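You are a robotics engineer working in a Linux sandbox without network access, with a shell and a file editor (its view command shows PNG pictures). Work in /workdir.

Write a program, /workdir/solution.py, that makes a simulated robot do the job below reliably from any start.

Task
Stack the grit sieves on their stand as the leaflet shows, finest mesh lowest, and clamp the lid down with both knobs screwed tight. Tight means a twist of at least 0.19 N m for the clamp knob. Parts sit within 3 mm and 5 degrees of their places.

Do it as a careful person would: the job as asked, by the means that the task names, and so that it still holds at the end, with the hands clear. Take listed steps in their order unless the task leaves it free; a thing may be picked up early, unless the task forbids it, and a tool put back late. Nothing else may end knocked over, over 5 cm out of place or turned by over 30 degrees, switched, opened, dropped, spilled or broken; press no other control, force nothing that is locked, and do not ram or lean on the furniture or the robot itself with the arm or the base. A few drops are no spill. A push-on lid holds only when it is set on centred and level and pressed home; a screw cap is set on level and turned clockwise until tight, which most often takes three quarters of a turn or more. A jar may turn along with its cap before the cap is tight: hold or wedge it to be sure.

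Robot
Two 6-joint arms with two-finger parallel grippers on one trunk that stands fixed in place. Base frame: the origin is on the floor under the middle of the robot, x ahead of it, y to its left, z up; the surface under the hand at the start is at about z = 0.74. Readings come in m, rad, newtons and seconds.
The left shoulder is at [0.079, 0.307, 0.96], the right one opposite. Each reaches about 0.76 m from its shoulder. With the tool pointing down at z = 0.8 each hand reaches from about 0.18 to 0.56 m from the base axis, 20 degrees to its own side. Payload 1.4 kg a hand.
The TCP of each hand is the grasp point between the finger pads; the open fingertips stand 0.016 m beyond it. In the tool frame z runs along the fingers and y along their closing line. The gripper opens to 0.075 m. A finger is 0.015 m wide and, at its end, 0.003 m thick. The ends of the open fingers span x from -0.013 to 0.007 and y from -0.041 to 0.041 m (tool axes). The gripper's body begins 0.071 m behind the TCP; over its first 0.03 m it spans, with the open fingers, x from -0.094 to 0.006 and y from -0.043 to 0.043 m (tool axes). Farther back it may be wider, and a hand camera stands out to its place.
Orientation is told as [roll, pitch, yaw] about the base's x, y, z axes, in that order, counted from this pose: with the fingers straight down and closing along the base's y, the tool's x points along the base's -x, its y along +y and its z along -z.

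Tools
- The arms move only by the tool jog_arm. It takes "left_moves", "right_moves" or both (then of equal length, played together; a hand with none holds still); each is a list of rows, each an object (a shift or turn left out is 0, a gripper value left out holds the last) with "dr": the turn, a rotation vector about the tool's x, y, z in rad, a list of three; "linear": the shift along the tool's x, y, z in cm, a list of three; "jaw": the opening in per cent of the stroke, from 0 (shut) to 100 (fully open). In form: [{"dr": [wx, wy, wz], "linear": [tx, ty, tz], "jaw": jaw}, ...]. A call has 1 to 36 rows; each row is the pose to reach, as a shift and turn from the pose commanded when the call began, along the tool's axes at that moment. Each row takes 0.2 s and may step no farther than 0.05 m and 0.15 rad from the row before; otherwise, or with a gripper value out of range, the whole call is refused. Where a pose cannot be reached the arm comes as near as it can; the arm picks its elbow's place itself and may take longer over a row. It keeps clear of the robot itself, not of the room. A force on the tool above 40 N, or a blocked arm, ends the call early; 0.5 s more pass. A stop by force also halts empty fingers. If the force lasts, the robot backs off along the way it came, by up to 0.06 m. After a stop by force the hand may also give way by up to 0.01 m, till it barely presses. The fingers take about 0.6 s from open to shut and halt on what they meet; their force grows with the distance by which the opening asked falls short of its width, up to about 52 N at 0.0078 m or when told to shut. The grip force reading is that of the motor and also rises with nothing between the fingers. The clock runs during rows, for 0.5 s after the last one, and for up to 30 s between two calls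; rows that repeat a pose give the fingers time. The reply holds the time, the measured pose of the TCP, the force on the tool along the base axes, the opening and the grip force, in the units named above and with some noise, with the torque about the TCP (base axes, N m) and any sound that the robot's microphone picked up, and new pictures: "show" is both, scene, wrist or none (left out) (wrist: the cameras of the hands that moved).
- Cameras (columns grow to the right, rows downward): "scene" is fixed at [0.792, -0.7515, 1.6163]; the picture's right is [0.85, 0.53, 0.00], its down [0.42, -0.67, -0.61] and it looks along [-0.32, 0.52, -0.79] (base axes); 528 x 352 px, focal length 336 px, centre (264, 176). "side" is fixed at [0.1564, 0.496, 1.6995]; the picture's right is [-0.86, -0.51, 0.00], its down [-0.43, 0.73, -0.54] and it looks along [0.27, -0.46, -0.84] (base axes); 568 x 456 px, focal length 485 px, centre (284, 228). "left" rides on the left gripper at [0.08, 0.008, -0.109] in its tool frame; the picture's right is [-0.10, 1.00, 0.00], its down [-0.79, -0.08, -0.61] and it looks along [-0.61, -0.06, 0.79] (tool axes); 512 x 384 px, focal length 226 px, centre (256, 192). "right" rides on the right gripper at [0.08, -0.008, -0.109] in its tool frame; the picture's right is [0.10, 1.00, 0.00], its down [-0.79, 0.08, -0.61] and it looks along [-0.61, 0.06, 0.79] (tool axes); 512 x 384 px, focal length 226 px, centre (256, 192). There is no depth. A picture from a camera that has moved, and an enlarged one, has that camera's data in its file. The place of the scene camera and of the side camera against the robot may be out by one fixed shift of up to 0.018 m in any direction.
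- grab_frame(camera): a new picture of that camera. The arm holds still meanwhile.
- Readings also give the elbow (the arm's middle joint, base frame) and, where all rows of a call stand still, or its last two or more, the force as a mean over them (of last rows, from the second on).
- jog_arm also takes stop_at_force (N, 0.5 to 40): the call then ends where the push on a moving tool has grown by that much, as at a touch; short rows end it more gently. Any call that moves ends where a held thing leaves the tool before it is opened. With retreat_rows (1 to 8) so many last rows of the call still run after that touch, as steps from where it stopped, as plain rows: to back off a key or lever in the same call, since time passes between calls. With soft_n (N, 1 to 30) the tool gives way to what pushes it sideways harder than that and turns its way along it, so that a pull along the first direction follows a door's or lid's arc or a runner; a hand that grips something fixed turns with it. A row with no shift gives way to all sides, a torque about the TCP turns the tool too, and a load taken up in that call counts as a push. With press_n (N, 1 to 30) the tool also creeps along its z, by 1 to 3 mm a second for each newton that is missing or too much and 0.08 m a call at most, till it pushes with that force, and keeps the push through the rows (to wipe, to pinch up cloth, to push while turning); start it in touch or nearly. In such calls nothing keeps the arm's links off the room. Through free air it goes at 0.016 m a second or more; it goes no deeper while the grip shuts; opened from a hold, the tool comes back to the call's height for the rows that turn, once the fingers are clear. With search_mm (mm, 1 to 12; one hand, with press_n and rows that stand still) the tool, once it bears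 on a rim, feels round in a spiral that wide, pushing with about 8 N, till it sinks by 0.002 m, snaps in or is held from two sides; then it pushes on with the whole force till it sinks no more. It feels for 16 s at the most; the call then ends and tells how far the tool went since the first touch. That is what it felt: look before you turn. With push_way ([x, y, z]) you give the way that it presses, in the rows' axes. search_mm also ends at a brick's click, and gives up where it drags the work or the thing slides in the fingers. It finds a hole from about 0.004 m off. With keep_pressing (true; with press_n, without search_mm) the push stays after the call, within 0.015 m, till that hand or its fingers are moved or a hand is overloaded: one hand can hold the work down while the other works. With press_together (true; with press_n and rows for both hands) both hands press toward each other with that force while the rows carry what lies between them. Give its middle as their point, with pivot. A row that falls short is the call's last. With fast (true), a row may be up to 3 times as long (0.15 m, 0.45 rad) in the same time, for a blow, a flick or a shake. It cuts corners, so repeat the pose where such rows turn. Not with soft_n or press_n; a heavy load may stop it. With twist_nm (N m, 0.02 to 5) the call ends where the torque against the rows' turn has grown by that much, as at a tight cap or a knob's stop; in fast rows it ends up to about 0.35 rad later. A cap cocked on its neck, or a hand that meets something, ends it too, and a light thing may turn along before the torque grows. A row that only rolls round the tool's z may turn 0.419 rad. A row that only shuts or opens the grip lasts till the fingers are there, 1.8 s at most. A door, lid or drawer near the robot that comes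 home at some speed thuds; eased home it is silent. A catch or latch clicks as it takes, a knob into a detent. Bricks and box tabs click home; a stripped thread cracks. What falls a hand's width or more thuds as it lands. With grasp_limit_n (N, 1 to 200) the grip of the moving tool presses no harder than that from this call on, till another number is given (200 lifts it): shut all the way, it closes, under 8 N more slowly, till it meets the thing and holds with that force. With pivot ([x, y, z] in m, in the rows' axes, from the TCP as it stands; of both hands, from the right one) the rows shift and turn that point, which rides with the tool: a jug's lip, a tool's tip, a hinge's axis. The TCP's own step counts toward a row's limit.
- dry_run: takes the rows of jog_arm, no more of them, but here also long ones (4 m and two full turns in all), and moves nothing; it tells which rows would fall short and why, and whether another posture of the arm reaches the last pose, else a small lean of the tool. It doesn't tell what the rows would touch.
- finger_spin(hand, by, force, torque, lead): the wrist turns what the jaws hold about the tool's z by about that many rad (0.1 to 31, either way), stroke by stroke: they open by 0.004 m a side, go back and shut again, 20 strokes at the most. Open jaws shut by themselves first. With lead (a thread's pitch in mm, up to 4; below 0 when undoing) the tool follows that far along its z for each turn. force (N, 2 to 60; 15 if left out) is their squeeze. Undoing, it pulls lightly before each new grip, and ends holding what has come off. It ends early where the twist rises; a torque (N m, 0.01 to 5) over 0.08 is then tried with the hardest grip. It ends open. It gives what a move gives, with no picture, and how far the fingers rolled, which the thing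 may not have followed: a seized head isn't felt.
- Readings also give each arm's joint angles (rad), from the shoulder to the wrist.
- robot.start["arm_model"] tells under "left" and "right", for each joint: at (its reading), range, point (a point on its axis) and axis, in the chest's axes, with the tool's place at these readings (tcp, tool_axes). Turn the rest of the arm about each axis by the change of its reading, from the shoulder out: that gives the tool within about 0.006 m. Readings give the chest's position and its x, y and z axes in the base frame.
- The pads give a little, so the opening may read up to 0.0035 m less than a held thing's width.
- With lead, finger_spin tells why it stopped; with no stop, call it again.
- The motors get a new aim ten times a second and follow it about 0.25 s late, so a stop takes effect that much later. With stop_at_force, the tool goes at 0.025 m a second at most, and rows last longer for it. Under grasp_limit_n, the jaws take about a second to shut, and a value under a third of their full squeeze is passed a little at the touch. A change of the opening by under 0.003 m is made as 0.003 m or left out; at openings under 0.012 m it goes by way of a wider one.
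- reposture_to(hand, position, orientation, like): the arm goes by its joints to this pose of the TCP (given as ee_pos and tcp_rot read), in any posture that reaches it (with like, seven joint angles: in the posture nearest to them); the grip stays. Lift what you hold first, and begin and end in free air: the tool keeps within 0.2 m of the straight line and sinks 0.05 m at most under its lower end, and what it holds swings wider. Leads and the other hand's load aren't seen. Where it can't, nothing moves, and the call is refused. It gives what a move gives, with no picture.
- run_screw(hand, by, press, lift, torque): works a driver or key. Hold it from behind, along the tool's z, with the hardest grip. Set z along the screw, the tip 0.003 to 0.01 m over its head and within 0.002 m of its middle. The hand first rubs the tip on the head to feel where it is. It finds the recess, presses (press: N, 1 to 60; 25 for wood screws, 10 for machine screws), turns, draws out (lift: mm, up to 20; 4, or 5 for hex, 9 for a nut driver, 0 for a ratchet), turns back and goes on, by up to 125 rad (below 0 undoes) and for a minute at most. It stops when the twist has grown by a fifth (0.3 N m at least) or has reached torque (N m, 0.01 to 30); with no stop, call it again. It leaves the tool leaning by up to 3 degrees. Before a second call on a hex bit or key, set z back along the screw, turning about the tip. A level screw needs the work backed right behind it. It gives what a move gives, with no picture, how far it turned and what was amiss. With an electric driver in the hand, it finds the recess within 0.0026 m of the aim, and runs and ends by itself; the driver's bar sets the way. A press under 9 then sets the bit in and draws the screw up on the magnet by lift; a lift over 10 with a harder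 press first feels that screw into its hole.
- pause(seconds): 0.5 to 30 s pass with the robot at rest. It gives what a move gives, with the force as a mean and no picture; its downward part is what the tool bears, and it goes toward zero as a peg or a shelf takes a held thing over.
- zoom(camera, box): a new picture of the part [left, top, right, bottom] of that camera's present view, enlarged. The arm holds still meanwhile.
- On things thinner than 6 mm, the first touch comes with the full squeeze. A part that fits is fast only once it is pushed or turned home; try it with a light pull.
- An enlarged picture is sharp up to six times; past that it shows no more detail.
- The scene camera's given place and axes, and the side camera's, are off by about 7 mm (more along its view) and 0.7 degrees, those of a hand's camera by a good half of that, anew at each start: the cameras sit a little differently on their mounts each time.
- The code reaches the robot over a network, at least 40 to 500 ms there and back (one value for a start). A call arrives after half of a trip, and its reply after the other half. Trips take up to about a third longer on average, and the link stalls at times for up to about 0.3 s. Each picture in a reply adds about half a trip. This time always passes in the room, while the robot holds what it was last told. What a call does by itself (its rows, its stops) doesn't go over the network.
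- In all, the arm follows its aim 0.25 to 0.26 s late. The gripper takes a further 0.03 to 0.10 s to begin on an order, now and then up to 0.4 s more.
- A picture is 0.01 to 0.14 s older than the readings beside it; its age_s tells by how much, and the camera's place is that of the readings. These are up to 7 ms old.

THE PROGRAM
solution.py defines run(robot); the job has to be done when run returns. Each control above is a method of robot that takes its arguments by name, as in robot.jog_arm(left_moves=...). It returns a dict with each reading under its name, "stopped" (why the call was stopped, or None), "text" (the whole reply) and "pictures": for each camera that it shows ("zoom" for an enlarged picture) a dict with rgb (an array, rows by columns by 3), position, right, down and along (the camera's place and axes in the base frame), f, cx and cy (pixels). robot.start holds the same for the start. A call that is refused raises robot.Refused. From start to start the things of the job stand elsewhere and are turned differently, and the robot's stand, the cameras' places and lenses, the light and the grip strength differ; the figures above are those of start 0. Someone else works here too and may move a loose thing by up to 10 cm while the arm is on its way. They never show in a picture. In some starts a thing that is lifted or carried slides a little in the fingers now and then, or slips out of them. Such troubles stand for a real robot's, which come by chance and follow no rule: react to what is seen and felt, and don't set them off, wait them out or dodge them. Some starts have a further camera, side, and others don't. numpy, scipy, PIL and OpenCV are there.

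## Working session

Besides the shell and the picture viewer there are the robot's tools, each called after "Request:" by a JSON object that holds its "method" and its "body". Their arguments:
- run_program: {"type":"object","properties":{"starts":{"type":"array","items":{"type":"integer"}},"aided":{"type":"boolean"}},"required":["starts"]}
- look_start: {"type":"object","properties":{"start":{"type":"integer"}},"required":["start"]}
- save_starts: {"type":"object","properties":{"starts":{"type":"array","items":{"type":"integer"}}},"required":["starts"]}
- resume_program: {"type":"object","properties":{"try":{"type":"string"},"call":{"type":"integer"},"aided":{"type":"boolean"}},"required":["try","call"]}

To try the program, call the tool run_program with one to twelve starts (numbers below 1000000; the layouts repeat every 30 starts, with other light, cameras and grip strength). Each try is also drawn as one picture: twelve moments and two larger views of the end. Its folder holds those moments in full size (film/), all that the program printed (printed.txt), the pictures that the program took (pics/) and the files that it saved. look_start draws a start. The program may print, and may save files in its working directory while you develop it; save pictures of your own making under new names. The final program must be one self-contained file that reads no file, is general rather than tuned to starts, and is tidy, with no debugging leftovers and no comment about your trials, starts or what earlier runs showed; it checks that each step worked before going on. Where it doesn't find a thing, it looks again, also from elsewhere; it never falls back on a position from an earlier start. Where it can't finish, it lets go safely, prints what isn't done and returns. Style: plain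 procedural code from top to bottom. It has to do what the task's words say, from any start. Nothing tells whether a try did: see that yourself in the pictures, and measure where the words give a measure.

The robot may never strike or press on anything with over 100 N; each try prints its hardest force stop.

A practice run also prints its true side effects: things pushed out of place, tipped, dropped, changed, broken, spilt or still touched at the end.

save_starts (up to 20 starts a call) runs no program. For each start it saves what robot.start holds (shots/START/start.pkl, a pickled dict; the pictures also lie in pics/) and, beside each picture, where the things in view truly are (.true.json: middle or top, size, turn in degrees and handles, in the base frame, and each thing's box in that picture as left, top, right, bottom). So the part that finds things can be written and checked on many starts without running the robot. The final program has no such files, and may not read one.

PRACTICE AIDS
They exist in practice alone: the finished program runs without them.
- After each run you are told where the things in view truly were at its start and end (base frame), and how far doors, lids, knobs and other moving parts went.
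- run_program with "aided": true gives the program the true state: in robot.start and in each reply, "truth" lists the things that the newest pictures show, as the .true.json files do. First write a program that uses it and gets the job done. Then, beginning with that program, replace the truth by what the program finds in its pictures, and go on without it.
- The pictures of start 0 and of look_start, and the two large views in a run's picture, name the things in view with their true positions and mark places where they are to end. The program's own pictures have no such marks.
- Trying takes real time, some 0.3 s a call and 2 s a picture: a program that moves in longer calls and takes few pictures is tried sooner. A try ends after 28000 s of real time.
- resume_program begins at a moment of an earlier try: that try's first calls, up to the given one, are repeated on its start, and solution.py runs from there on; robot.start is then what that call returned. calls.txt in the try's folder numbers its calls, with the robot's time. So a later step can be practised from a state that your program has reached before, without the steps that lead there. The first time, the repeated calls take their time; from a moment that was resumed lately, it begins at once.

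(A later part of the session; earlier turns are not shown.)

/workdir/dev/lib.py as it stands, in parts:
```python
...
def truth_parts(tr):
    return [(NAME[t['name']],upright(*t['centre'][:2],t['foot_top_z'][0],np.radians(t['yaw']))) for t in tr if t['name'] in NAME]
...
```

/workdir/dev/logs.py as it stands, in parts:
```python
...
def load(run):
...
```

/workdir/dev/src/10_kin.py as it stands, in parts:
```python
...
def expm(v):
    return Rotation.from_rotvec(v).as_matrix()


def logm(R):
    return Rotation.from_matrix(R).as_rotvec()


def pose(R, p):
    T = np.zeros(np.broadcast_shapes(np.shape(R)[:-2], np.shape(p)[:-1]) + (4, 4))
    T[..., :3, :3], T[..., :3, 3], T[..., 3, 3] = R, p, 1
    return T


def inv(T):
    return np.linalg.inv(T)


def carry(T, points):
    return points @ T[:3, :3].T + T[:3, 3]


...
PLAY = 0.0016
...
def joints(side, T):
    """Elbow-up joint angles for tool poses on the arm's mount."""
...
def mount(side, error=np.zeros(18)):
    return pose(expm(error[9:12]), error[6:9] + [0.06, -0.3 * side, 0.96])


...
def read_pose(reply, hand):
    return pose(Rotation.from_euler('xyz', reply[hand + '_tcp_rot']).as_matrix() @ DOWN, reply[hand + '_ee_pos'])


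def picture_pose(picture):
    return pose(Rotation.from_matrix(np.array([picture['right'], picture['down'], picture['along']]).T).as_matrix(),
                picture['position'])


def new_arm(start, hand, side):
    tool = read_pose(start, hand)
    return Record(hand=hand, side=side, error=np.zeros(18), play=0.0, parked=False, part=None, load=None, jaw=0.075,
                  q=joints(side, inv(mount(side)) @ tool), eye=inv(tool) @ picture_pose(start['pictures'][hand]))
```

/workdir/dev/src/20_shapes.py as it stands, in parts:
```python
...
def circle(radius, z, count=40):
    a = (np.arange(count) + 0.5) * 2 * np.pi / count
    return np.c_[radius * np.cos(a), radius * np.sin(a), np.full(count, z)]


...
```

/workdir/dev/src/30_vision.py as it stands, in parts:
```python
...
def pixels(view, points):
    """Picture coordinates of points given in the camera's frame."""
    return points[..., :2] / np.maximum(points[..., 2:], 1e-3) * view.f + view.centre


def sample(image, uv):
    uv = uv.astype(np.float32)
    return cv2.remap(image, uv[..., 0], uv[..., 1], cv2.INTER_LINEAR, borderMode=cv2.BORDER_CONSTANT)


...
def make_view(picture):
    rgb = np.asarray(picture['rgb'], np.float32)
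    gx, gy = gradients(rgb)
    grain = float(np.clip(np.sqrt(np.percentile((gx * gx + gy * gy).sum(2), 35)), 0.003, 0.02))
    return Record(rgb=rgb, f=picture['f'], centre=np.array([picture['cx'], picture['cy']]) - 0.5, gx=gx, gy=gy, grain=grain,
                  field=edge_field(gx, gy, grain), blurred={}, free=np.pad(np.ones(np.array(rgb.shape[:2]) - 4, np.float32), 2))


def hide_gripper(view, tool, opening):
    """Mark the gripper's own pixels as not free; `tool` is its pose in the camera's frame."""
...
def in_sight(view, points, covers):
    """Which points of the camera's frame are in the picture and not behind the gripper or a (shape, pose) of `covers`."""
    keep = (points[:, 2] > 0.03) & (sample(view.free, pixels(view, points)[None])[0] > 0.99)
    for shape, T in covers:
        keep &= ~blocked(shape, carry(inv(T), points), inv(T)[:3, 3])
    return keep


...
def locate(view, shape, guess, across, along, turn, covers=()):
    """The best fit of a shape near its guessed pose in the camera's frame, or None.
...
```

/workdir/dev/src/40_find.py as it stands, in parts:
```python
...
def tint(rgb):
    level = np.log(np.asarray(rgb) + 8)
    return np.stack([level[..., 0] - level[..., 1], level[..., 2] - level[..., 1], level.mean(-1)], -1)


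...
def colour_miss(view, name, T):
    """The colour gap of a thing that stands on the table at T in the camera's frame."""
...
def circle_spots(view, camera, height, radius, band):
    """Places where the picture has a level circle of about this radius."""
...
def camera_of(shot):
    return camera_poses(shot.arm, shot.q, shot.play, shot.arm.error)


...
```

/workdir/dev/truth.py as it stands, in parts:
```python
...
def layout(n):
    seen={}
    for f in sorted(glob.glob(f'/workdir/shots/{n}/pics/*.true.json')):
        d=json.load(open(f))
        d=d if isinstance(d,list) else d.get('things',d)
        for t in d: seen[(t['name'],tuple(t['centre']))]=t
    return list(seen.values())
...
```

```bash
cd /workdir/dev && cat plan.py f1.py f2.py t1.py e5.py lib.py devlog.py logs.py truth.py
```

```text
FINGER_BALLS = np.array([(x, 0.8 * r, z, r) for z, r, xs in (
    (0.012, 0.004, (-0.007, 0.002)), (0.001, 0.006, (-0.023, -0.011, 0.0)),
    (-0.013, 0.008, (-0.041, -0.028, -0.015, -0.002)), (-0.03, 0.011, (-0.062, -0.043, -0.024, -0.005)),
    (-0.05, 0.016, (-0.081, -0.057, -0.033, -0.009))) for x in xs])
HAND_BALLS = np.array([(x, y, -0.07, 0.018) for x in (-0.08, -0.056, -0.032, -0.008) for y in (-0.03, 0, 0.03)]
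                      + [(-0.044, 0, z, 0.034) for z in (-0.1, -0.125, -0.15, -0.172)] + [(-0.078, 0, -0.095, 0.022)]
                      + [(x, 0, -0.113, 0.011) for x in (0, 0.02, 0.04, 0.06)] + [(0.082, 0, -0.111, 0.022)])
LINK_BALLS = (np.array([(0, 0, z, 0.05) for z in (0.1, 0.18, 0.26)]),
              np.array([(-0.06, 0, z, 0.042) for z in (0.03, 0.08, 0.125, 0.165, 0.205, 0.245)]),
              np.array([(-0.06, 0, 0.074, 0.038), (-0.05, 0, 0.035, 0.038)]))


def block(x, y, top, radius, half=(0, 0), yaw=0.0, bottom=0.0):
    """An upright obstacle with a rounded-rectangle footprint."""
    return x, y, yaw, half[0], half[1], radius, (top + bottom) / 2, (top - bottom) / 2


def tool_balls(opening, load=()):
    finger = FINGER_BALLS + [0, opening / 2, 0, 0]
    return np.vstack([finger, finger * [1, -1, 1, 1], HAND_BALLS, np.reshape(load, (-1, 4))])


def body(hand, q, balls):
    """Centres and radii of the balls that cover the arm, tool first."""
    frames = links(hand, q)
    sets = list(zip(frames[3:] + frames[:3], (balls,) + LINK_BALLS))
    centres = [b[:, :3] @ np.swapaxes(T[..., :3, :3], -1, -2) + T[..., None, :3, 3] for T, b in sets]
    return np.concatenate(centres, -2), np.concatenate([b[:, 3] for _, b in sets])


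def gaps(centres, radii, blocks):
    """Each ball's distance to the nearest block."""
    centres = centres.astype(np.float32)
    x, y, z = (np.ascontiguousarray(centres[..., i]) for i in range(3))
    best = np.full(x.shape, 1.0, np.float32)
    for bx, by, yaw, hx, hy, radius, bz, hz in np.array(blocks, np.float32).reshape(-1, 8):
        u, v = x - bx, y - by
        if hx or hy:
            c, s = np.cos(yaw), np.sin(yaw)
            u, v = np.maximum(abs(c * u + s * v) - hx, 0), np.maximum(abs(c * v - s * u) - hy, 0)
        side, up = np.maximum(np.sqrt(u * u + v * v) - radius, 0), np.maximum(abs(z - bz) - hz, 0)
        best = np.minimum(best, side * side + up * up)
    return np.sqrt(best) - radii


def route(start, goal, room, wanted):
    """Joint waypoints from start to goal with `room(q)` of `wanted` or more, less near a tight end."""
    scale = np.array([0.5, 0.45, 0.35, 0.25, 0.2, 0.12])
    ends = np.minimum(room(np.array([start, goal])), wanted) - 0.002

    def free_share(a, b):
        n = int(np.linalg.norm((b - a) * scale) / 0.008) + 2
        q = a + np.outer(np.arange(1, n + 1) / n, b - a)
        need = np.minimum.reduce([end + 0.15 * np.maximum(np.linalg.norm((q - tip) * scale, axis=1) - 0.02, 0)
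                                  for end, tip in zip(ends, (start, goal))] + [np.full(n, wanted)])
        bad = np.flatnonzero(room(q) < need)
        return bad[0] / n if len(bad) else 1.0

    def grow(tree, target):
        near = int(np.argmin(np.linalg.norm((np.array([q for q, _ in tree]) - target) * scale, axis=1)))
        share = free_share(tree[near][0], target)
        if share > 0:
            tree.append((tree[near][0] + share * (target - tree[near][0]), near))
        return share

    def branch(tree):
        at, path = len(tree) - 1, []
        while at is not None:
            q, at = tree[at]
            path.append(q)
        return path

    if free_share(start, goal) == 1:
        return [start, goal]
    rng = np.random.default_rng(0)
    trees = [(start, None)], [(goal, None)]
    for turn in range(1500):
        mine, other = trees[turn % 2], trees[1 - turn % 2]
        centre = mine[rng.integers(len(mine))][0] if rng.random() < 0.6 else start + rng.random() * (goal - start)
        target = np.clip(centre + rng.normal(size=6) * rng.choice([0.02, 0.05, 0.1]) / scale, Q_LOW + 0.1, Q_HIGH - 0.1)
        if grow(mine, target) > 0 and grow(other, mine[-1][0]) == 1:
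            path = branch(trees[0])[::-1] + branch(trees[1])[1:]
            for _ in range(80):
                i, j = np.sort(rng.integers(len(path) - 1, size=2))
                a, b = (path[k] + rng.random() * (path[k + 1] - path[k]) for k in (i, j))
                if i < j and free_share(a, b) == 1:
                    path = path[:i + 1] + [a, b] + path[j + 1:]
            return path
    return None
from lib import *
from truth import layout
PAD=np.array([-0.003,0,0.009])
TIP={'pan':.021,'frame':.023,'collar':.031,'insert':.012,'lid':.016,'knob':.004,'bar':.003}
HEI={'pan':.034,'frame':.036,'collar':.044,'insert':.024,'lid':.030,'knob':.015,'bar':.012}
OPEN={'pan':.022,'frame':.022,'collar':.022,'insert':.03,'lid':.04,'knob':.038,'bar':.036}
def grip_pose(kind,p,yaw,pitch,side):
    R=tool_rotation(yaw,pitch)
    pt=p+[0,0,TIP[kind]+.007*np.cos(pitch)+.008*np.sin(pitch)]
    if kind in('pan','frame','collar'): pt=pt+side*.0406*R[...,1]
    if kind=='bar': pt=pt+side*np.stack([np.cos(yaw),np.sin(yaw),0*yaw],-1)
    return pose(R,pt-R@PAD)
def blocks_of(parts,skip):
    B=[block(0.03,0,0.9,0,(0.12,0.44),bottom=0.83)]
    for j,(k,P,_) in enumerate(parts):
        if j in skip: continue
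        x,y,z=P[:3,3];a=np.arctan2(P[1,0],P[0,0])
        if k=='stand':
            B+=[block(x,y,z+.018,0,(.1,.06),a)]+[block(x+s*np.cos(a),y+s*np.sin(a),z+.221,.0075) for s in(-POST,POST)]+[block(x+s*np.cos(a),y+s*np.sin(a),z+.246,.004) for s in(-POST,POST)]
        elif k=='bar': B+=[block(x,y,z+.012,0,(.095,.012),a)]
        else: B+=[block(x,y,z+HEI[k],.013 if k=='knob' else .042)]
    return B
def ok(h,kind,p,yaw,pitch,side,B,up):
    good=np.ones(len(yaw),bool)
    for dz in (0,up):
        T=grip_pose(kind,p+[0,0,dz],yaw,pitch,side)
        q,m=ik(h,T)
        c,r=body(h,q,tool_balls(OPEN[kind]))
        g=gaps(c,r,B); low=(c[...,2]-r-TABLE)[:,34:].min(1)
        good&=(m>0.03)&(g.min(1)>0.005)&(low>0.006)
    return good
YAW=np.radians(np.arange(-180,180,5.))
for n in range(20):
    parts=truth_parts(layout(n))
    S=[P for k,P,_ in parts if k=='stand'][0];a=np.arctan2(S[1,0],S[0,0])
    sj=[j for j,p in enumerate(parts) if p[0]=='stand'][0]
    BS=blocks_of([parts[sj]],())
    line=f'{n:2d} ({S[0,3]:.2f},{S[1,3]:.2f},{np.degrees(a):.0f})'
    for kind,z,up,dx in (('pan',.016,.04,0),('collar',.154,.03,0),('lid',.19,.03,0),('bar',.22,.04,0),('knob',.232,.025,-POST),('knob',.232,.025,POST)):
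        p=carry(S,np.array([dx,0,z]))
        line+=f' | {kind}'
        B=BS if kind!='knob' else blocks_of([parts[sj]],())[:4]+[block(*carry(S,np.array([-dx,0,0]))[:2],.74+.26,.013)]
        for h in HANDS:
            res=[]
            for pitch in range(0,90,5):
                yaw=YAW if kind!='bar' else np.array([a,a+np.pi])
                c=max(ok(h,kind,p,yaw,np.radians(pitch),s,B,up).sum() for s in ((-1,1) if kind in('pan','collar') else (0,-.025,-.045) if kind=='bar' else (0,)))
                if c: res.append((pitch,c))
            if res:
                line+=f' {h[0].upper()}{res[0][0]}-{res[-1][0]}'
                if kind=='knob': line+='(%d)'%(5*max([c for p_,c in res if p_<=45],default=0))
    print(line)
    miss=[]
    for j,(kind,P,name) in enumerate(parts):
        if kind=='stand': continue
        a2=np.arctan2(P[1,0],P[0,0]);B=blocks_of(parts,[j]);s=''
        for h in HANDS:
            res=[pitch for pitch in range(0,90,5) if any(ok(h,kind,P[:3,3],YAW if kind!='bar' else np.array([a2,a2+np.pi]),np.radians(pitch),s,B,.04).any() for s in ((-1,1) if kind in('pan','collar','frame') else (0,-.025,-.045) if kind=='bar' else (0,)))]
            if res: s+=f'{h[0].upper()}{res[0]}-{res[-1]}'
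        miss.append((name[0] if kind=='insert' else kind[:3])+':'+(s or 'NONE(%.2f,%.2f)'%tuple(P[:2,3])))
    print('      ',' '.join(miss))
exec(open('f1.py').read().split('for n in range(20)')[0])
for n in range(20):
    parts=truth_parts(layout(n))
    S=[P for k,P,_ in parts if k=='stand'][0];a=np.arctan2(S[1,0],S[0,0])
    sj=[j for j,p in enumerate(parts) if p[0]=='stand'][0]
    bj=[j for j,p in enumerate(parts) if p[0]=='bar'][0];P=parts[bj][1];a2=np.arctan2(P[1,0],P[0,0])
    BS=blocks_of([parts[sj]],())[:4]
    print(f'{n:2d} stand ({S[0,3]:.2f},{S[1,3]:.2f},{np.degrees(a):.0f}) bar ({P[0,3]:.2f},{P[1,3]:.2f},{np.degrees(a2):.0f})')
    for what,p,aa,B,up in (('place',carry(S,np.array([0,0,.22])),a,BS,.031),('pick',P[:3,3],a2,blocks_of(parts,[bj]),.03)):
        line='     '+what
        for h in HANDS:
            for s in (.06,0,-.04,-.06,-.085):
                res=[pitch for pitch in range(0,90,5) if ok(h,'bar',p,np.array([aa,aa+np.pi]),np.radians(pitch),s,B,up).any()]
                if res: line+=f' {h[0].upper()}{s*1000:.0f}:{res[0]}-{res[-1]}'
        print(line)
from lib import *
ROUND=['pan']+['frame']*4+[c+' insert' for c in('red','yellow','green','blue')]+['collar','lid','knob','knob']
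for n in map(int,sys.argv[1:]):
    L=load(f'008_start{n}');parts=truth_parts(layout(n));last=None
    job=Record(arms=[new_arm(L[0][2],'left',-1.),new_arm(L[0][2],'right',1.)],sightings=[]);A={a.hand:a for a in job.arms}
    views=[];t0=time.time()
    for k,kw,r in L[1:]:
        if k=='jog_arm':
            last=r
            for a in job.arms:
                q=joints(a.side,inv(mount(a.side))@read_pose(r,a.hand));a.play=np.clip(a.play-(q[0]-a.q[0]),-PLAY,PLAY);a.q=q
        if k=='zoom':
            a=A[kw['camera']];v=make_view(r['pictures']['zoom']);v.arm,v.q,v.play=a,a.q,a.play
            if kw['box'][0]==156:
                if last[a.hand+'_grip_width']>.07: a.eye=inv(locate(v,OPEN_FINGERS,inv(a.eye),.003,.008,.006).T)
            else: views.append(v)
    for v in views:
        hide_gripper(v,inv(v.arm.eye),.075)
        v.found=find_round(v,camera_of(v),sorted(set(ROUND)))
        for name,f in v.found: add_sighting(job,v,name,f)
    t1=time.time()
    gather(job,ROUND,.06);calibrate(job,(60,30,15,8,4))
    spots=gather(job,ROUND,.015);calibrate(job)
    t2=time.time()
    for name in('stand','bar','leaflet'):
        T=find_flat(views,[camera_of(v) for v in views],name)
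        if T is None: print('no',name);continue
        sp=new_spot(name,T);spots.append(sp);sc=[]
        for v in views:
            f=locate(v,SHAPES[name],inv(camera_of(v))@T,.004,.004,.025)
            if f and f.share>.35:
                sc.append(round(f.score,2));v.found.append((name,f))
                if f.score>.3: add_sighting(job,v,name,f,sp)
        print(name,T[:2,3],round(np.degrees(yaw_of(T))),np.array(sc))
    calibrate(job)
    print(n,'time',round(t1-t0),round(t2-t1),round(time.time()-t2),'sightings',len(job.sightings),'unused',[(s.name,round(s.score,2),(camera_of(s)@s.T)[:3,3].round(3)) for s in job.sightings if not s.spot])
    P=np.array([sp.T[:2,3] for sp in spots if sp.name!='leaflet']);Q=np.array([min((T[:2,3] for nm,T in parts if nm==sp.name),key=lambda p:np.linalg.norm(p-sp.T[:2,3])) for sp in spots if sp.name!='leaflet'])
    a,b=P-P.mean(0),Q-Q.mean(0);th=np.arctan2((a[:,0]*b[:,1]-a[:,1]*b[:,0]).sum(),(a*b).sum());res=a@rot(2,th)[:2,:2].T-b
    print('  spots',len(spots),'shift',(P-Q).mean(0)*1000,'yaw',np.degrees(th).round(2),'res',(np.linalg.norm(res,axis=1)*1000).round(1),'count',[sum(s.spot is sp for s in job.sightings) for sp in spots],'leaf',spots[-1].T[:2,3],np.degrees(yaw_of(spots[-1].T)).round(1))
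    grid_save([cv2.resize(overlay(v,[(shape_of(nm),f.T,(0,255,0)) for nm,f in v.found]),None,fx=.6,fy=.6,interpolation=cv2.INTER_AREA) for v in views],6,f'/tmp/s{n}.png')
def run(robot):
    r=robot.start
    arms=[new_arm(r,'left',-1.0),new_arm(r,'right',1.0)]
    def go(arm,q,jaw=100,show='none'):
        nonlocal r
        n=int(max(np.linalg.norm((q-arm.q)*[.5,.45,.35,.25,.2,.05])/0.03,np.abs(q-arm.q).sum()/0.14))+1
        Q=arm.q+np.outer(np.minimum(np.arange(1,n+3)/n,1),q-arm.q)
        D=inv(read_pose(r,arm.hand))@mount(arm.side)@links(arm.side,Q)[3]
        r=robot.jog_arm(**{arm.hand+'_moves':[{'dr':logm(d[:3,:3]).tolist(),'linear':(100*d[:3,3]).tolist(),'jaw':jaw} for d in D]},show=show)
        if r['stopped']: print(r['stopped'])
        arm.q=joints(arm.side,inv(mount(arm.side))@read_pose(r,arm.hand))
    def post(arm,a,rad,z,pitch,off):
        a=-arm.side*np.radians(a)
        q=joints(arm.side,pose(tool_rotation(a-arm.side*np.radians(off),np.radians(pitch)),[rad*np.cos(a),rad*np.sin(a),z-0.96]))
        if joint_room(q)<0.02: print('room',a,rad,joint_room(q))
        return q
    for arm in arms:
        go(arm,post(arm,np.degrees(-arm.q[0]),0.22,1.03,12,0))
        go(arm,post(arm,45,0.22,1.04,15,0))
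    for arm in arms:
        for k,v in enumerate(((35,0.36,1.04,18,0),(15,0.36,1.04,22,-45),(0,0.45,1.04,32,0),(-20,0.36,1.04,22,45),(-40,0.36,1.04,20,0),(-25,0.2,1.03,6,0),(20,0.2,1.03,6,0))):
            go(arm,post(arm,*v))
            for box in ([0,0,272,204],[240,0,512,204]): robot.zoom(camera=arm.hand,box=box)
            if k==2:
                robot.grab_frame(camera=arm.hand)
            if k==0:
                for jaw in (0,40,100):
                    go(arm,arm.q,jaw);robot.zoom(camera=arm.hand,box=[156,125,356,275])
        go(arm,post(arm,45,0.22,1.04,15,0))
import sys,pickle,glob,os,time
sys.path.insert(0,'/workdir/dev')
for _f in sorted(glob.glob('/workdir/dev/src/*.py')):
    exec(compile(open(_f).read(),_f,'exec'))
from logs import load
from truth import layout
np.set_printoptions(precision=4,suppress=True,linewidth=170)
NAME={'sieve stand':'stand','catch pan':'pan','sieve frame':'frame','filling collar':'collar','sieve lid':'lid','clamp bar':'bar','clamp knob':'knob'}
for c in ('red','yellow','green','blue'): NAME[c+' mesh insert']=c+' insert'
def truth_parts(tr):
    return [(NAME[t['name']],upright(*t['centre'][:2],t['foot_top_z'][0],np.radians(t['yaw']))) for t in tr if t['name'] in NAME]
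def overlay(view,items,k=1,mask=True):
    im=cv2.resize(view.rgb[:,:,::-1].astype(np.uint8),None,fx=k,fy=k,interpolation=cv2.INTER_CUBIC)
    if mask:
        cs,_=cv2.findContours(cv2.resize((view.free<.5).astype(np.uint8),None,fx=k,fy=k),cv2.RETR_LIST,cv2.CHAIN_APPROX_NONE)
        cv2.drawContours(im,cs,-1,(255,0,255),1)
    for shape,T,col,*cov in items:
        uv=pixels(view,seen_edges(view,shape,T,cov[0] if cov else ())[0])
        for a in (uv+.5)*k-.5: cv2.circle(im,tuple(np.round(a*16).astype(int)),10,col,-1,cv2.LINE_AA,4)
    return im
def grid_save(ims,nc,path='/tmp/m.png'):
    ims=list(ims)
    while len(ims)%nc: ims.append(ims[0]*0)
    cv2.imwrite(path,np.vstack([np.hstack(ims[i:i+nc]) for i in range(0,len(ims),nc)]))
import pickle, time, traceback
LOG=[]
def _strip(r):
    r=dict(r)
    r['pictures']={k:{a:b for a,b in p.items() if a!='rgb'} for k,p in r.get('pictures',{}).items()}
    return r
class Spy:
    def __init__(s,robot):
        s._r=robot;s.start=robot.start;s.Refused=robot.Refused;LOG.append(('start',{},_strip(robot.start)))
    def __getattr__(s,name):
        def f(**kw):
            r=getattr(s._r,name)(**kw);LOG.append((name,kw,_strip(r)));return r
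        return f
_run=run
def run(robot):
    try: _run(Spy(robot))
    except Exception: print(traceback.format_exc()[-1200:])
    finally: pickle.dump(LOG,open('log.pkl','wb'))
import pickle,glob,cv2,os
def load(run):
    d=f'/workdir/runs/{run}'
    L=pickle.load(open(d+'/log.pkl','rb'))
    files=sorted(glob.glob(d+'/pics/*.png'),key=lambda f:int(os.path.basename(f).split('_')[0]))
    by={}
    for f in files: by.setdefault(os.path.basename(f)[:-4].split('_',1)[1],[]).append(f)
    for k,kw,r in L:
        for n,p in r.get('pictures',{}).items():
            f=by[n].pop(0);p['file']=f;p['rgb']=cv2.imread(f)[:,:,::-1].copy()
    return L
import json,glob
def layout(n):
    seen={}
    for f in sorted(glob.glob(f'/workdir/shots/{n}/pics/*.true.json')):
        d=json.load(open(f))
        d=d if isinstance(d,list) else d.get('things',d)
        for t in d: seen[(t['name'],tuple(t['centre']))]=t
    return list(seen.values())
if __name__=='__main__':
    for n in range(20):
        L=layout(n)
        print(n,len([t for t in L if any(k in t['name'] for k in('sieve','insert','clamp','catch pan','collar'))]),[t['name'][0] for t in L if 'insert' in t['name']],[(t['centre'][:2],t['yaw']) for t in L if t['name']=='sieve stand'],[(t['centre'],t['size'],t['yaw']) for t in L if 'leaflet' in t['name']])
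```

View /workdir/start0/pics/000_scene.png

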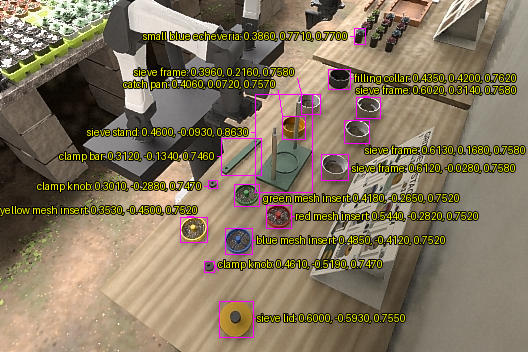

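View /workdir/start0/pics/000_side.png

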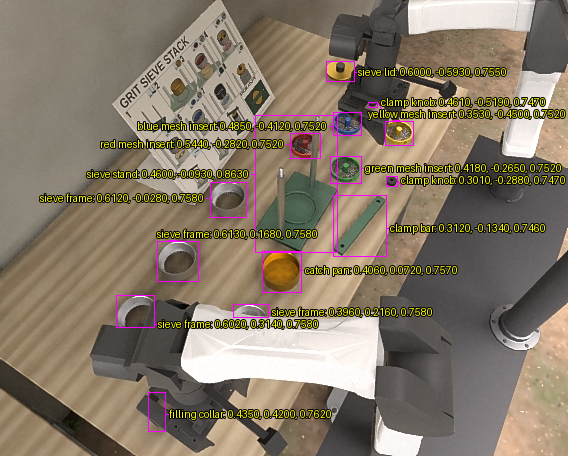

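```bash
cd /workdir/dev && export OMP_NUM_THREADS=1 && python t1.py 4 && ls /tmp/s*.png
```

```text
stand [ 0.489 -0.283] -177 [0.39 0.4  0.4  0.46 0.44 0.46]
bar [ 0.317 -0.239] 108 [0.71 0.74 0.83 0.75 0.77 0.73]
leaflet [ 0.7843 -0.4124] 8 [0.67 0.5  0.54 0.69 0.69]
4 time 26 0 4 sightings 78 unused [('frame', np.float64(0.33), array([ 0.474, -0.203,  0.759]))]
  spots 15 shift [20.2977  0.075 ] yaw -0.43 res [1.1 2.2 1.7 1.2 1.8 1.7 3.1 1.8 2.8 0.7 0.6 1.6 0.4 1.6] count [5, 5, 9, 7, 6, 5, 2, 4, 4, 5, 5, 3, 6, 6, 5] leaf [ 0.7884 -0.4074] 9.6
/tmp/s12.png
/tmp/s15.png
/tmp/s16.png
/tmp/s2.png
/tmp/s4.png
/tmp/sc0.png
/tmp/sc1.png
```

View /tmp/s4.png

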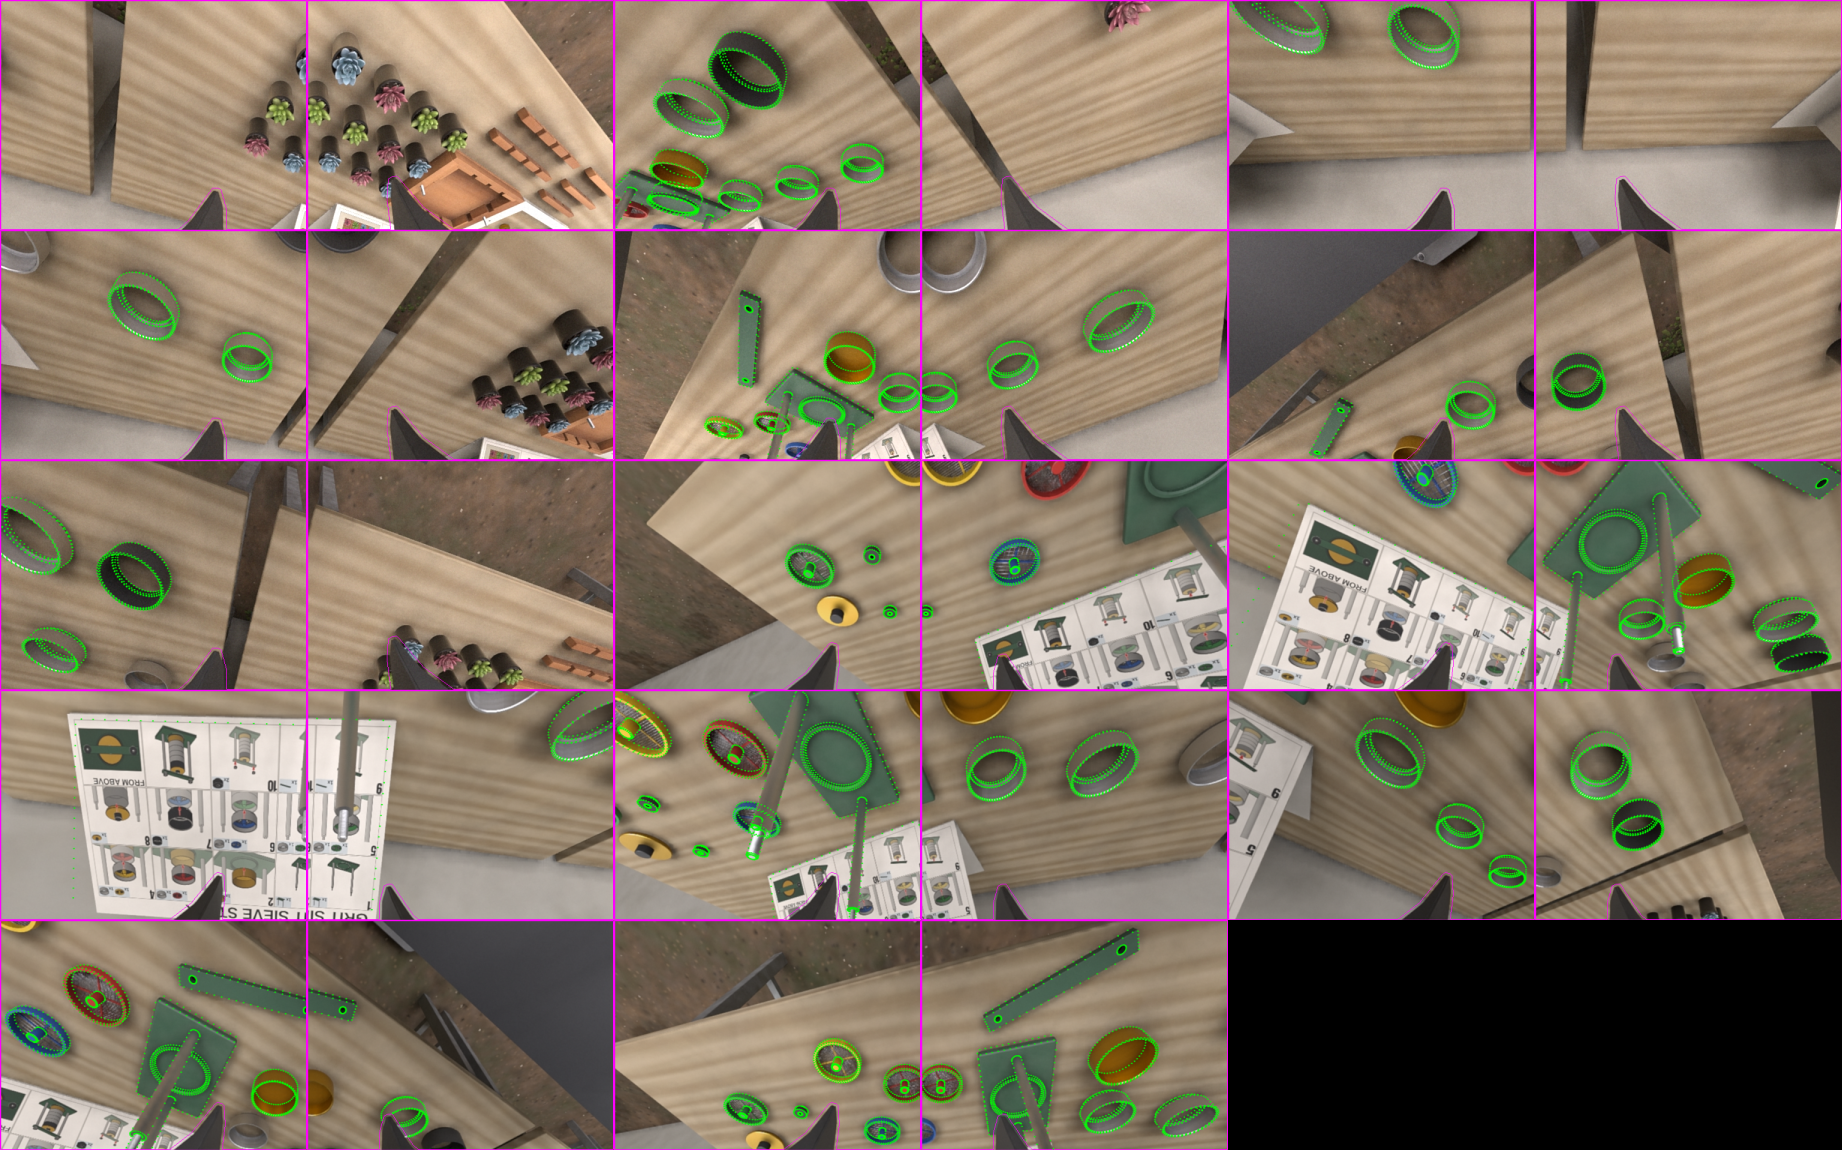

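```bash
cd /workdir/dev && export OMP_NUM_THREADS=1 && cat > t2.py <<'EOF'
from lib import *
def views_of(run):
    L=load(run);last=None
    job=Record(arms=[new_arm(L[0][2],'left',-1.),new_arm(L[0][2],'right',1.)],sightings=[]);A={a.hand:a for a in job.arms}
    views=[]
    for k,kw,r in L[1:]:
        if k=='jog_arm':
            last=r
            for a in job.arms:
                q=joints(a.side,inv(mount(a.side))@read_pose(r,a.hand));a.play=np.clip(a.play-(q[0]-a.q[0]),-PLAY,PLAY);a.q=q
        if k=='zoom':
            a=A[kw['camera']];v=make_view(r['pictures']['zoom']);v.arm,v.q,v.play=a,a.q,a.play
            if kw['box'][0]==156:
                if last[a.hand+'_grip_width']>.07: a.eye=inv(locate(v,OPEN_FINGERS,inv(a.eye),.003,.008,.006).T)
            else: views.append(v)
    for v in views: hide_gripper(v,inv(v.arm.eye),.075)
    return job,views
if __name__=='__main__':
  for n in (4,2,12,15,16):
    job,views=views_of(f'008_start{n}');parts=truth_parts(layout(n))
    P=[T for nm,T in parts if nm=='lid'][0]
    for i,v in enumerate(views):
        cam=camera_of(v);g=inv(cam)@P
        if not in_sight(v,g[None,:3,3],[]).all(): continue
        sp=[s for s in circle_spots(v,cam,.024,.039,.006) if np.linalg.norm(s-P[:2,3])<.06]
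        f=locate(v,SHAPES['lid'],g,.012,.02,.05)
        if not f: continue
        cols=[]
        for pts in (SHAPES['lid'].skin,circle(.067,0)):
            pts=carry(f.T,pts);pts=pts[in_sight(v,pts,[(SHAPES['lid'],f.T)])]
            cols.append(tint(np.median(sample(v.rgb,pixels(v,pts)[None])[0],0)))
        print(n,i,'spots',len(sp),'score',round(f.score,2),'share',round(f.share,2),'miss',round(colour_miss(v,'lid',f.T),2),cols[0]-cols[1],round(np.linalg.norm(g[:3,3]),2))
EOF
python t2.py
```

```text
4 14 spots 0 score 0.1 share 0.88 miss 2.34 [-0.0079  0.0107  0.0493] 0.56
4 20 spots 1 score 0.51 share 1.0 miss 1.25 [ 0.0935 -0.4283 -0.0721] 0.77
2 14 spots 1 score 0.65 share 1.0 miss 1.15 [ 0.0818 -0.6605 -0.0133] 0.53
2 20 spots 0 score 0.6 share 1.0 miss 0.75 [ 0.0905 -0.5698 -0.2892] 0.71
12 4 spots 0 score 0.08 share 1.0 miss 2.32 [-0.0037  0.0079  0.0508] 0.68
12 6 spots 0 score 0.1 share 0.86 miss 2.35 [-0.0175  0.0049  0.0519] 0.64
12 9 spots 0 score 0.63 share 1.0 miss 0.33 [ 0.1608 -0.783  -0.7264] 0.68
12 16 spots 1 score 0.63 share 0.85 miss 0.36 [ 0.1535 -0.8167 -0.7459] 0.63
12 17 spots 1 score 0.56 share 1.0 miss 0.42 [ 0.1528 -0.8093 -0.791 ] 0.63
12 19 spots 1 score 0.66 share 1.0 miss 0.48 [ 0.1648 -0.8555 -0.769 ] 0.51
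12 21 spots 1 score 0.62 share 1.0 miss 0.41 [ 0.1502 -0.8623 -0.7413] 0.57
12 22 spots 1 score 0.6 share 1.0 miss 0.4 [ 0.1563 -0.8428 -0.7391] 0.6
15 15 spots 1 score 0.65 share 1.0 miss 0.51 [ 0.1591 -0.8707 -0.7883] 0.47
15 16 spots 1 score 0.63 share 1.0 miss 0.55 [ 0.1601 -0.8613 -0.8289] 0.44
15 20 spots 1 score 0.58 share 1.0 miss 0.66 [ 0.1663 -0.8638 -0.8881] 0.52
15 24 spots 1 score 0.56 share 1.0 miss 0.51 [ 0.1558 -0.8701 -0.7952] 0.56
15 26 spots 1 score 0.59 share 0.43 miss 0.43 [ 0.1567 -0.8548 -0.7549] 0.55
15 27 spots 1 score 0.58 share 1.0 miss 0.45 [ 0.1501 -0.8704 -0.7629] 0.55
16 2 spots 1 score 0.55 share 0.83 miss 0.67 [ 0.1357 -0.6358 -0.9335] 0.88
16 8 spots 1 score 0.57 share 1.0 miss 0.31 [ 0.1444 -0.6929 -0.7502] 0.63
16 24 spots 1 score 0.67 share 1.0 miss 0.33 [ 0.1169 -0.7733 -0.4333] 0.44
16 27 spots 1 score 0.65 share 1.0 miss 0.19 [ 0.1336 -0.8105 -0.6473] 0.44
```

```bash
cd /workdir/dev && export OMP_NUM_THREADS=1 && cat > t3.py <<'EOF'
from lib import *
import pickle
for n in (4,12):
    L=pickle.load(open(f'/workdir/runs/008_start{n}/log.pkl','rb'))
    A={h:new_arm(L[0][2],h,s) for h,s in(('left',-1.),('right',1.))}
    last=L[0][2];out=[];out2=[]
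    for k,kw,r in L[1:]:
        if k=='jog_arm':
            h=[x for x in kw if x.endswith('moves')][0][:-6];row=kw[h+'_moves'][-1]
            want=read_pose(last,h)@pose(expm(row['dr']),np.array(row['linear'])/100)
            got=read_pose(r,h)
            out.append(np.r_[(got[:3,3]-want[:3,3])*1000,np.degrees(logm(got[:3,:3]@want[:3,:3].T)),r[h+'_force'],r[h+'_torque'][2]])
            last=r
        if k=='zoom':
            h=kw['camera'];T=picture_pose(r['pictures']['zoom'])@inv(A[h].eye)
            out2.append((T[:3,3]-read_pose(last,h)[:3,3])*1000)
    print(np.round(out[4:16],2));print('drift',np.abs(out2).mean(0),np.abs(out2).max(0))
print(last['text']);print({k:v for k,v in last.items() if k not in('text','pictures')})
print([ (k,r['pictures']['zoom']) for k,kw,r in L if k=='zoom'][0])
EOF
python t3.py
```

```text
[[-0.89 -1.09  1.    0.14  0.18  0.19 -0.9  -0.9   0.1   0.01]
 [ 0.7   0.7   0.2  -0.09 -0.06 -0.04  0.2   0.   -0.4   0.  ]
 [ 0.5  -0.4   0.1   0.03 -0.05 -0.11  0.2  -0.5  -1.    0.02]
 [-0.3   0.4   0.1  -0.04 -0.03  0.04  0.4  -0.4  -0.9   0.01]
 [-1.13  1.03 -0.4   0.15  0.04  0.13 -0.3   0.4  -0.8  -0.03]
 [-1.1  -1.    1.2  -0.24 -0.03 -0.67 -0.1   0.5   0.4  -0.02]
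 [ 1.21 -0.87 -1.1   0.   -0.    0.1  -0.6   0.5  -0.1  -0.04]
 [ 0.52 -0.6  -0.9   0.32 -0.04  0.51 -0.1  -0.9   0.3   0.04]
 [ 3.04  0.72  0.5  -0.18 -0.12 -0.11  0.6  -0.9  -0.1   0.  ]
 [-1.64 -0.1   1.3   0.13  0.15  0.13 -0.3   0.1   0.4   0.02]
 [-1.46 -0.76 -2.9  -0.19  0.19 -0.19 -0.5  -0.1  -0.9   0.02]
 [-0.29 -2.51 -0.6   0.1   0.15 -0.18 -0.3   0.5  -0.5   0.02]]
drift [0.2028 0.2444 0.1591] [0.6811 0.4813 0.6089]
[[ 0.21 -0.19  2.6  -0.47 -0.18  0.02  0.8   0.5   0.1   0.01]
 [ 0.2   0.1  -1.1   0.15  0.17  0.01  0.1   0.1   0.6   0.05]
 [ 0.3   0.2   0.5   0.21 -0.2   0.02 -0.7   0.1  -0.2   0.01]
 [ 0.1  -0.2   0.    0.07 -0.09 -0.11 -0.1   0.3  -0.5   0.  ]
 [-0.03  2.03 -0.6   0.03 -0.15  0.13  0.8   0.6  -0.3  -0.01]
 [-1.3  -0.4  -0.2  -0.44  0.37 -0.27 -1.2   0.5   0.3   0.02]
 [ 1.61 -2.17 -1.8   0.12 -0.26  0.04 -1.   -0.5  -0.8   0.02]
 [ 0.52  1.2   1.1   0.19  0.22  0.58 -0.5   0.2  -0.8  -0.02]
 [ 0.84 -0.98 -0.5   0.02 -0.22 -0.37  0.9   0.    0.9  -0.01]
 [-0.74 -0.3  -0.1   0.03  0.24  0.41  0.5  -0.4  -0.5   0.03]
 [ 0.74  0.84  0.1  -0.27  0.12 -0.22  0.    0.4   0.2   0.02]
 [ 0.31  1.59 -0.5   0.01 -0.27 -0.01 -0.6   1.   -1.    0.04]]
drift [0.1723 0.153  0.1973] [0.4196 0.4249 0.4852]
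time_s: 90.6
left_ee_pos: [0.2158, 0.4566, 1.0401]
left_tcp_rot: [-0.002, -0.258, 0.78]
left_force: [-0.1, 1.5, 0.1]
left_mean force: [0.68, 0.47, 0.01]
left_torque: [0.02, 0.03, 0.0]
left_grip_width: 0.0745
left_grip_force: 0.0
left_joint angles: [-0.789, -0.234, 0.0, 1.777, 1.34, 1.567, -0.009]
left_elbow: [0.0309, 0.2711, 1.2171]
right_ee_pos: [0.2148, -0.4541, 1.0392]
right_tcp_rot: [0.002, -0.26, -0.787]
right_force: [-0.3, 0.9, 0.1]
right_mean force: [-0.27, 0.0, 0.55]
right_torque: [0.02, -0.01, 0.0]
right_grip_width: 0.0745
right_grip_force: 0.2
right_joint angles: [-0.784, -0.246, 0.0, 1.791, 1.337, 1.571, 0.003]
right_elbow: [0.029, -0.269, 1.216]
right joints allow a turn about the tool's z of: [2.269, -2.269]
chest position: [0.0, 0.0, 0.9601]
chest axes: [[1.0, 0.0, 0.0], [0.0, 1.0, 0.0], [0.0, 0.0, 1.0]]
{'stopped': None, 'time_s': 90.6, 'left_ee_pos': [0.2158, 0.4566, 1.0401], 'left_tcp_rot': [-0.002, -0.258, 0.78], 'left_force': [-0.1, 1.5, 0.1], 'left_mean force': [0.68, 0.47, 0.01], 'left_torque': [0.02, 0.03, 0.0], 'left_grip_width': 0.0745, 'left_grip_force': 0.0, 'left_joint angles': [-0.789, -0.234, 0.0, 1.777, 1.34, 1.567, -0.009], 'left_elbow': [0.0309, 0.2711, 1.2171], 'right_ee_pos': [0.2148, -0.4541, 1.0392], 'right_tcp_rot': [0.002, -0.26, -0.787], 'right_force': [-0.3, 0.9, 0.1], 'right_mean force': [-0.27, 0.0, 0.55], 'right_torque': [0.02, -0.01, 0.0], 'right_grip_width': 0.0745, 'right_grip_force': 0.2, 'right_joint angles': [-0.784, -0.246, 0.0, 1.791, 1.337, 1.571, 0.003], 'right_elbow': [0.029, -0.269, 1.216], "right joints allow a turn about the tool's z of": [2.269, -2.269], 'chest position': [0.0, 0.0, 0.9601], 'chest axes': [[1.0, 0.0, 0.0], [0.0, 1.0, 0.0], [0.0, 0.0, 1.0]], 'truth': [{'name': 'sieve stand', 'centre': [0.513, 0.11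, 0.863], 'size': [0.2, 0.12, 0.246], 'yaw': 58.0, 'tilt': 0, 'foot_top_z': [0.74, 0.986]}, {'name': 'catch pan', 'centre': [0.47, 0.288, 0.757], 'size': [0.084, 0.084, 0.034], 'yaw': -83.0, 'tilt': 0, 'foot_top_z': [0.74, 0.774]}, {'name': 'sieve frame', 'centre': [0.593, 0.356, 0.758], 'size': [0.084, 0.084, 0.036], 'yaw': -1.0, 'tilt': 0, 'foot_top_z': [0.74, 0.776]}, {'name': 'red mesh insert', 'centre': [0.307, -0.093, 0.752], 'size': [0.077, 0.077, 0.024], 'yaw': 158.0, 'tilt': 0, 'foot_top_z': [0.74, 0.764]}, {'name': 'sieve frame', 'centre': [0.348, 0.436, 0.758], 'size': [0.084, 0.084, 0.036], 'yaw': 81.0, 'tilt': 0, 'foot_top_z': [0.74, 0.776]}, {'name': 'yellow mesh insert', 'centre': [0.567, -0.109, 0.752], 'size': [0.077, 0.077, 0.024], 'yaw': -58.0, 'tilt': 0, 'foot_top_z': [0.74, 0.764]}, {'name': 'sieve frame', 'centre': [0.602, 0.557, 0.758], 'size': [0.084, 0.084, 0.036], 'yaw': 4.0, 'tilt': 0, 'foot_top_z': [0.74, 0.776]}, {'name': 'green mesh insert', 'centre': [0.343, 0.058, 0.752], 'size': [0.077, 0.077, 0.024], 'yaw': -68.0, 'tilt': 0, 'foot_top_z': [0.74, 0.764]}, {'name': 'sieve frame', 'centre': [0.48, 0.424, 0.758], 'size': [0.084, 0.084, 0.036], 'yaw': 71.0, 'tilt': 0, 'foot_top_z': [0.74, 0.776]}, {'name': 'blue mesh insert', 'centre': [0.347, -0.315, 0.752], 'size': [0.077, 0.077, 0.024], 'yaw': -176.0, 'tilt': 0, 'foot_top_z': [0.74, 0.764]}, {'name': 'filling collar', 'centre': [0.373, 0.578, 0.762], 'size': [0.084, 0.084, 0.044], 'yaw': 126.0, 'tilt': 0, 'foot_top_z': [0.74, 0.784]}, {'name': 'sieve lid', 'centre': [0.728, -0.165, 0.755], 'size': [0.084, 0.084, 0.03], 'yaw': -110.0, 'tilt': 0, 'foot_top_z': [0.74, 0.77]}, {'name': 'clamp bar', 'centre': [0.306, 0.23, 0.746], 'size': [0.19, 0.024, 0.012], 'yaw': 101.0, 'tilt': 0, 'foot_top_z':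 [0.74, 0.752]}, {'name': 'clamp knob', 'centre': [0.431, -0.203, 0.747], 'size': [0.026, 0.026, 0.015], 'yaw': -49.0, 'tilt': 0, 'foot_top_z': [0.74, 0.755]}, {'name': 'clamp knob', 'centre': [0.39, -0.051, 0.747], 'size': [0.026, 0.026, 0.015], 'yaw': -97.0, 'tilt': 0, 'foot_top_z': [0.74, 0.755]}]}
('zoom', {'position': array([0.2599, 0.4498, 1.1217]), 'right': array([-0.4969,  0.8675,  0.0234]), 'down': array([0.5004, 0.2644, 0.8244]), 'along': array([ 0.709 ,  0.4214, -0.5655]), 'f': 424.4, 'cx': 481.9, 'cy': 361.4, 'age_s': 0.042})
```

```bash
cd /workdir/dev && export OMP_NUM_THREADS=1 && cat > t3.py <<'EOF'
from lib import *
import pickle
for n in (4,12,16):
    L=pickle.load(open(f'/workdir/runs/008_start{n}/log.pkl','rb'))
    last=L[0][2];cmd={h:read_pose(last,h) for h in('left','right')};out=[]
    for k,kw,r in L[1:]:
        if k=='jog_arm':
            h=[x for x in kw if x.endswith('moves')][0][:-6];row=kw[h+'_moves'][-1]
            D=pose(expm(row['dr']),np.array(row['linear'])/100)
            want=read_pose(last,h)@D;cmd[h]=cmd[h]@D
            got=read_pose(r,h)
            out.append(np.r_[(got[:3,3]-want[:3,3])*1000,(got[:3,3]-cmd[h][:3,3])*1000,np.linalg.norm(D[:3,3])*1000])
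            last=r
    out=np.array(out)
    if n==4: print(np.round(out[2:16],1))
    print('rms vs measured',np.sqrt((out[:,:3]**2).mean(0)),'vs accumulated',np.sqrt((out[:,3:6]**2).mean(0)))
EOF
python t3.py
```

```text
[[  0.   -1.8   0.1  -0.1  -1.8   0.2  75.2]
 [ -0.9   3.1   0.5  -1.2   1.5   0.7  57.6]
 [ -0.9  -1.1   1.   -1.1  -1.   -0.3 148.6]
 [  0.7   0.7   0.2  -0.4  -0.3  -0.1   0. ]
 [  0.5  -0.4   0.1   0.1  -0.7   0.    0. ]
 [ -0.3   0.4   0.1  -0.2  -0.3   0.1   0. ]
 [ -1.1   1.   -0.4  -0.8   1.   -0.3 124.7]
 [ -1.1  -1.    1.2  -1.3   0.6   0.4 139.9]
 [  1.2  -0.9  -1.1  -0.7   0.3  -0.2 164.8]
 [  0.5  -0.6  -0.9  -0.5  -0.1  -0.6 124.9]
 [  3.    0.7   0.5   1.7   0.2   0.5 175.7]
 [ -1.6  -0.1   1.3  -0.5   0.1   1.8 152.2]
 [ -1.5  -0.8  -2.9  -2.5  -0.9  -0.8  92.9]
 [ -0.3  -2.5  -0.6  -1.3  -0.5   0.  150.2]]
rms vs measured [1.1517 1.1953 0.9898] vs accumulated [0.9214 0.9238 0.7335]
rms vs measured [0.8098 1.0258 0.9085] vs accumulated [0.6589 0.704  0.5834]
rms vs measured [1.1183 0.6137 0.6774] vs accumulated [0.7363 0.4857 0.365 ]
```

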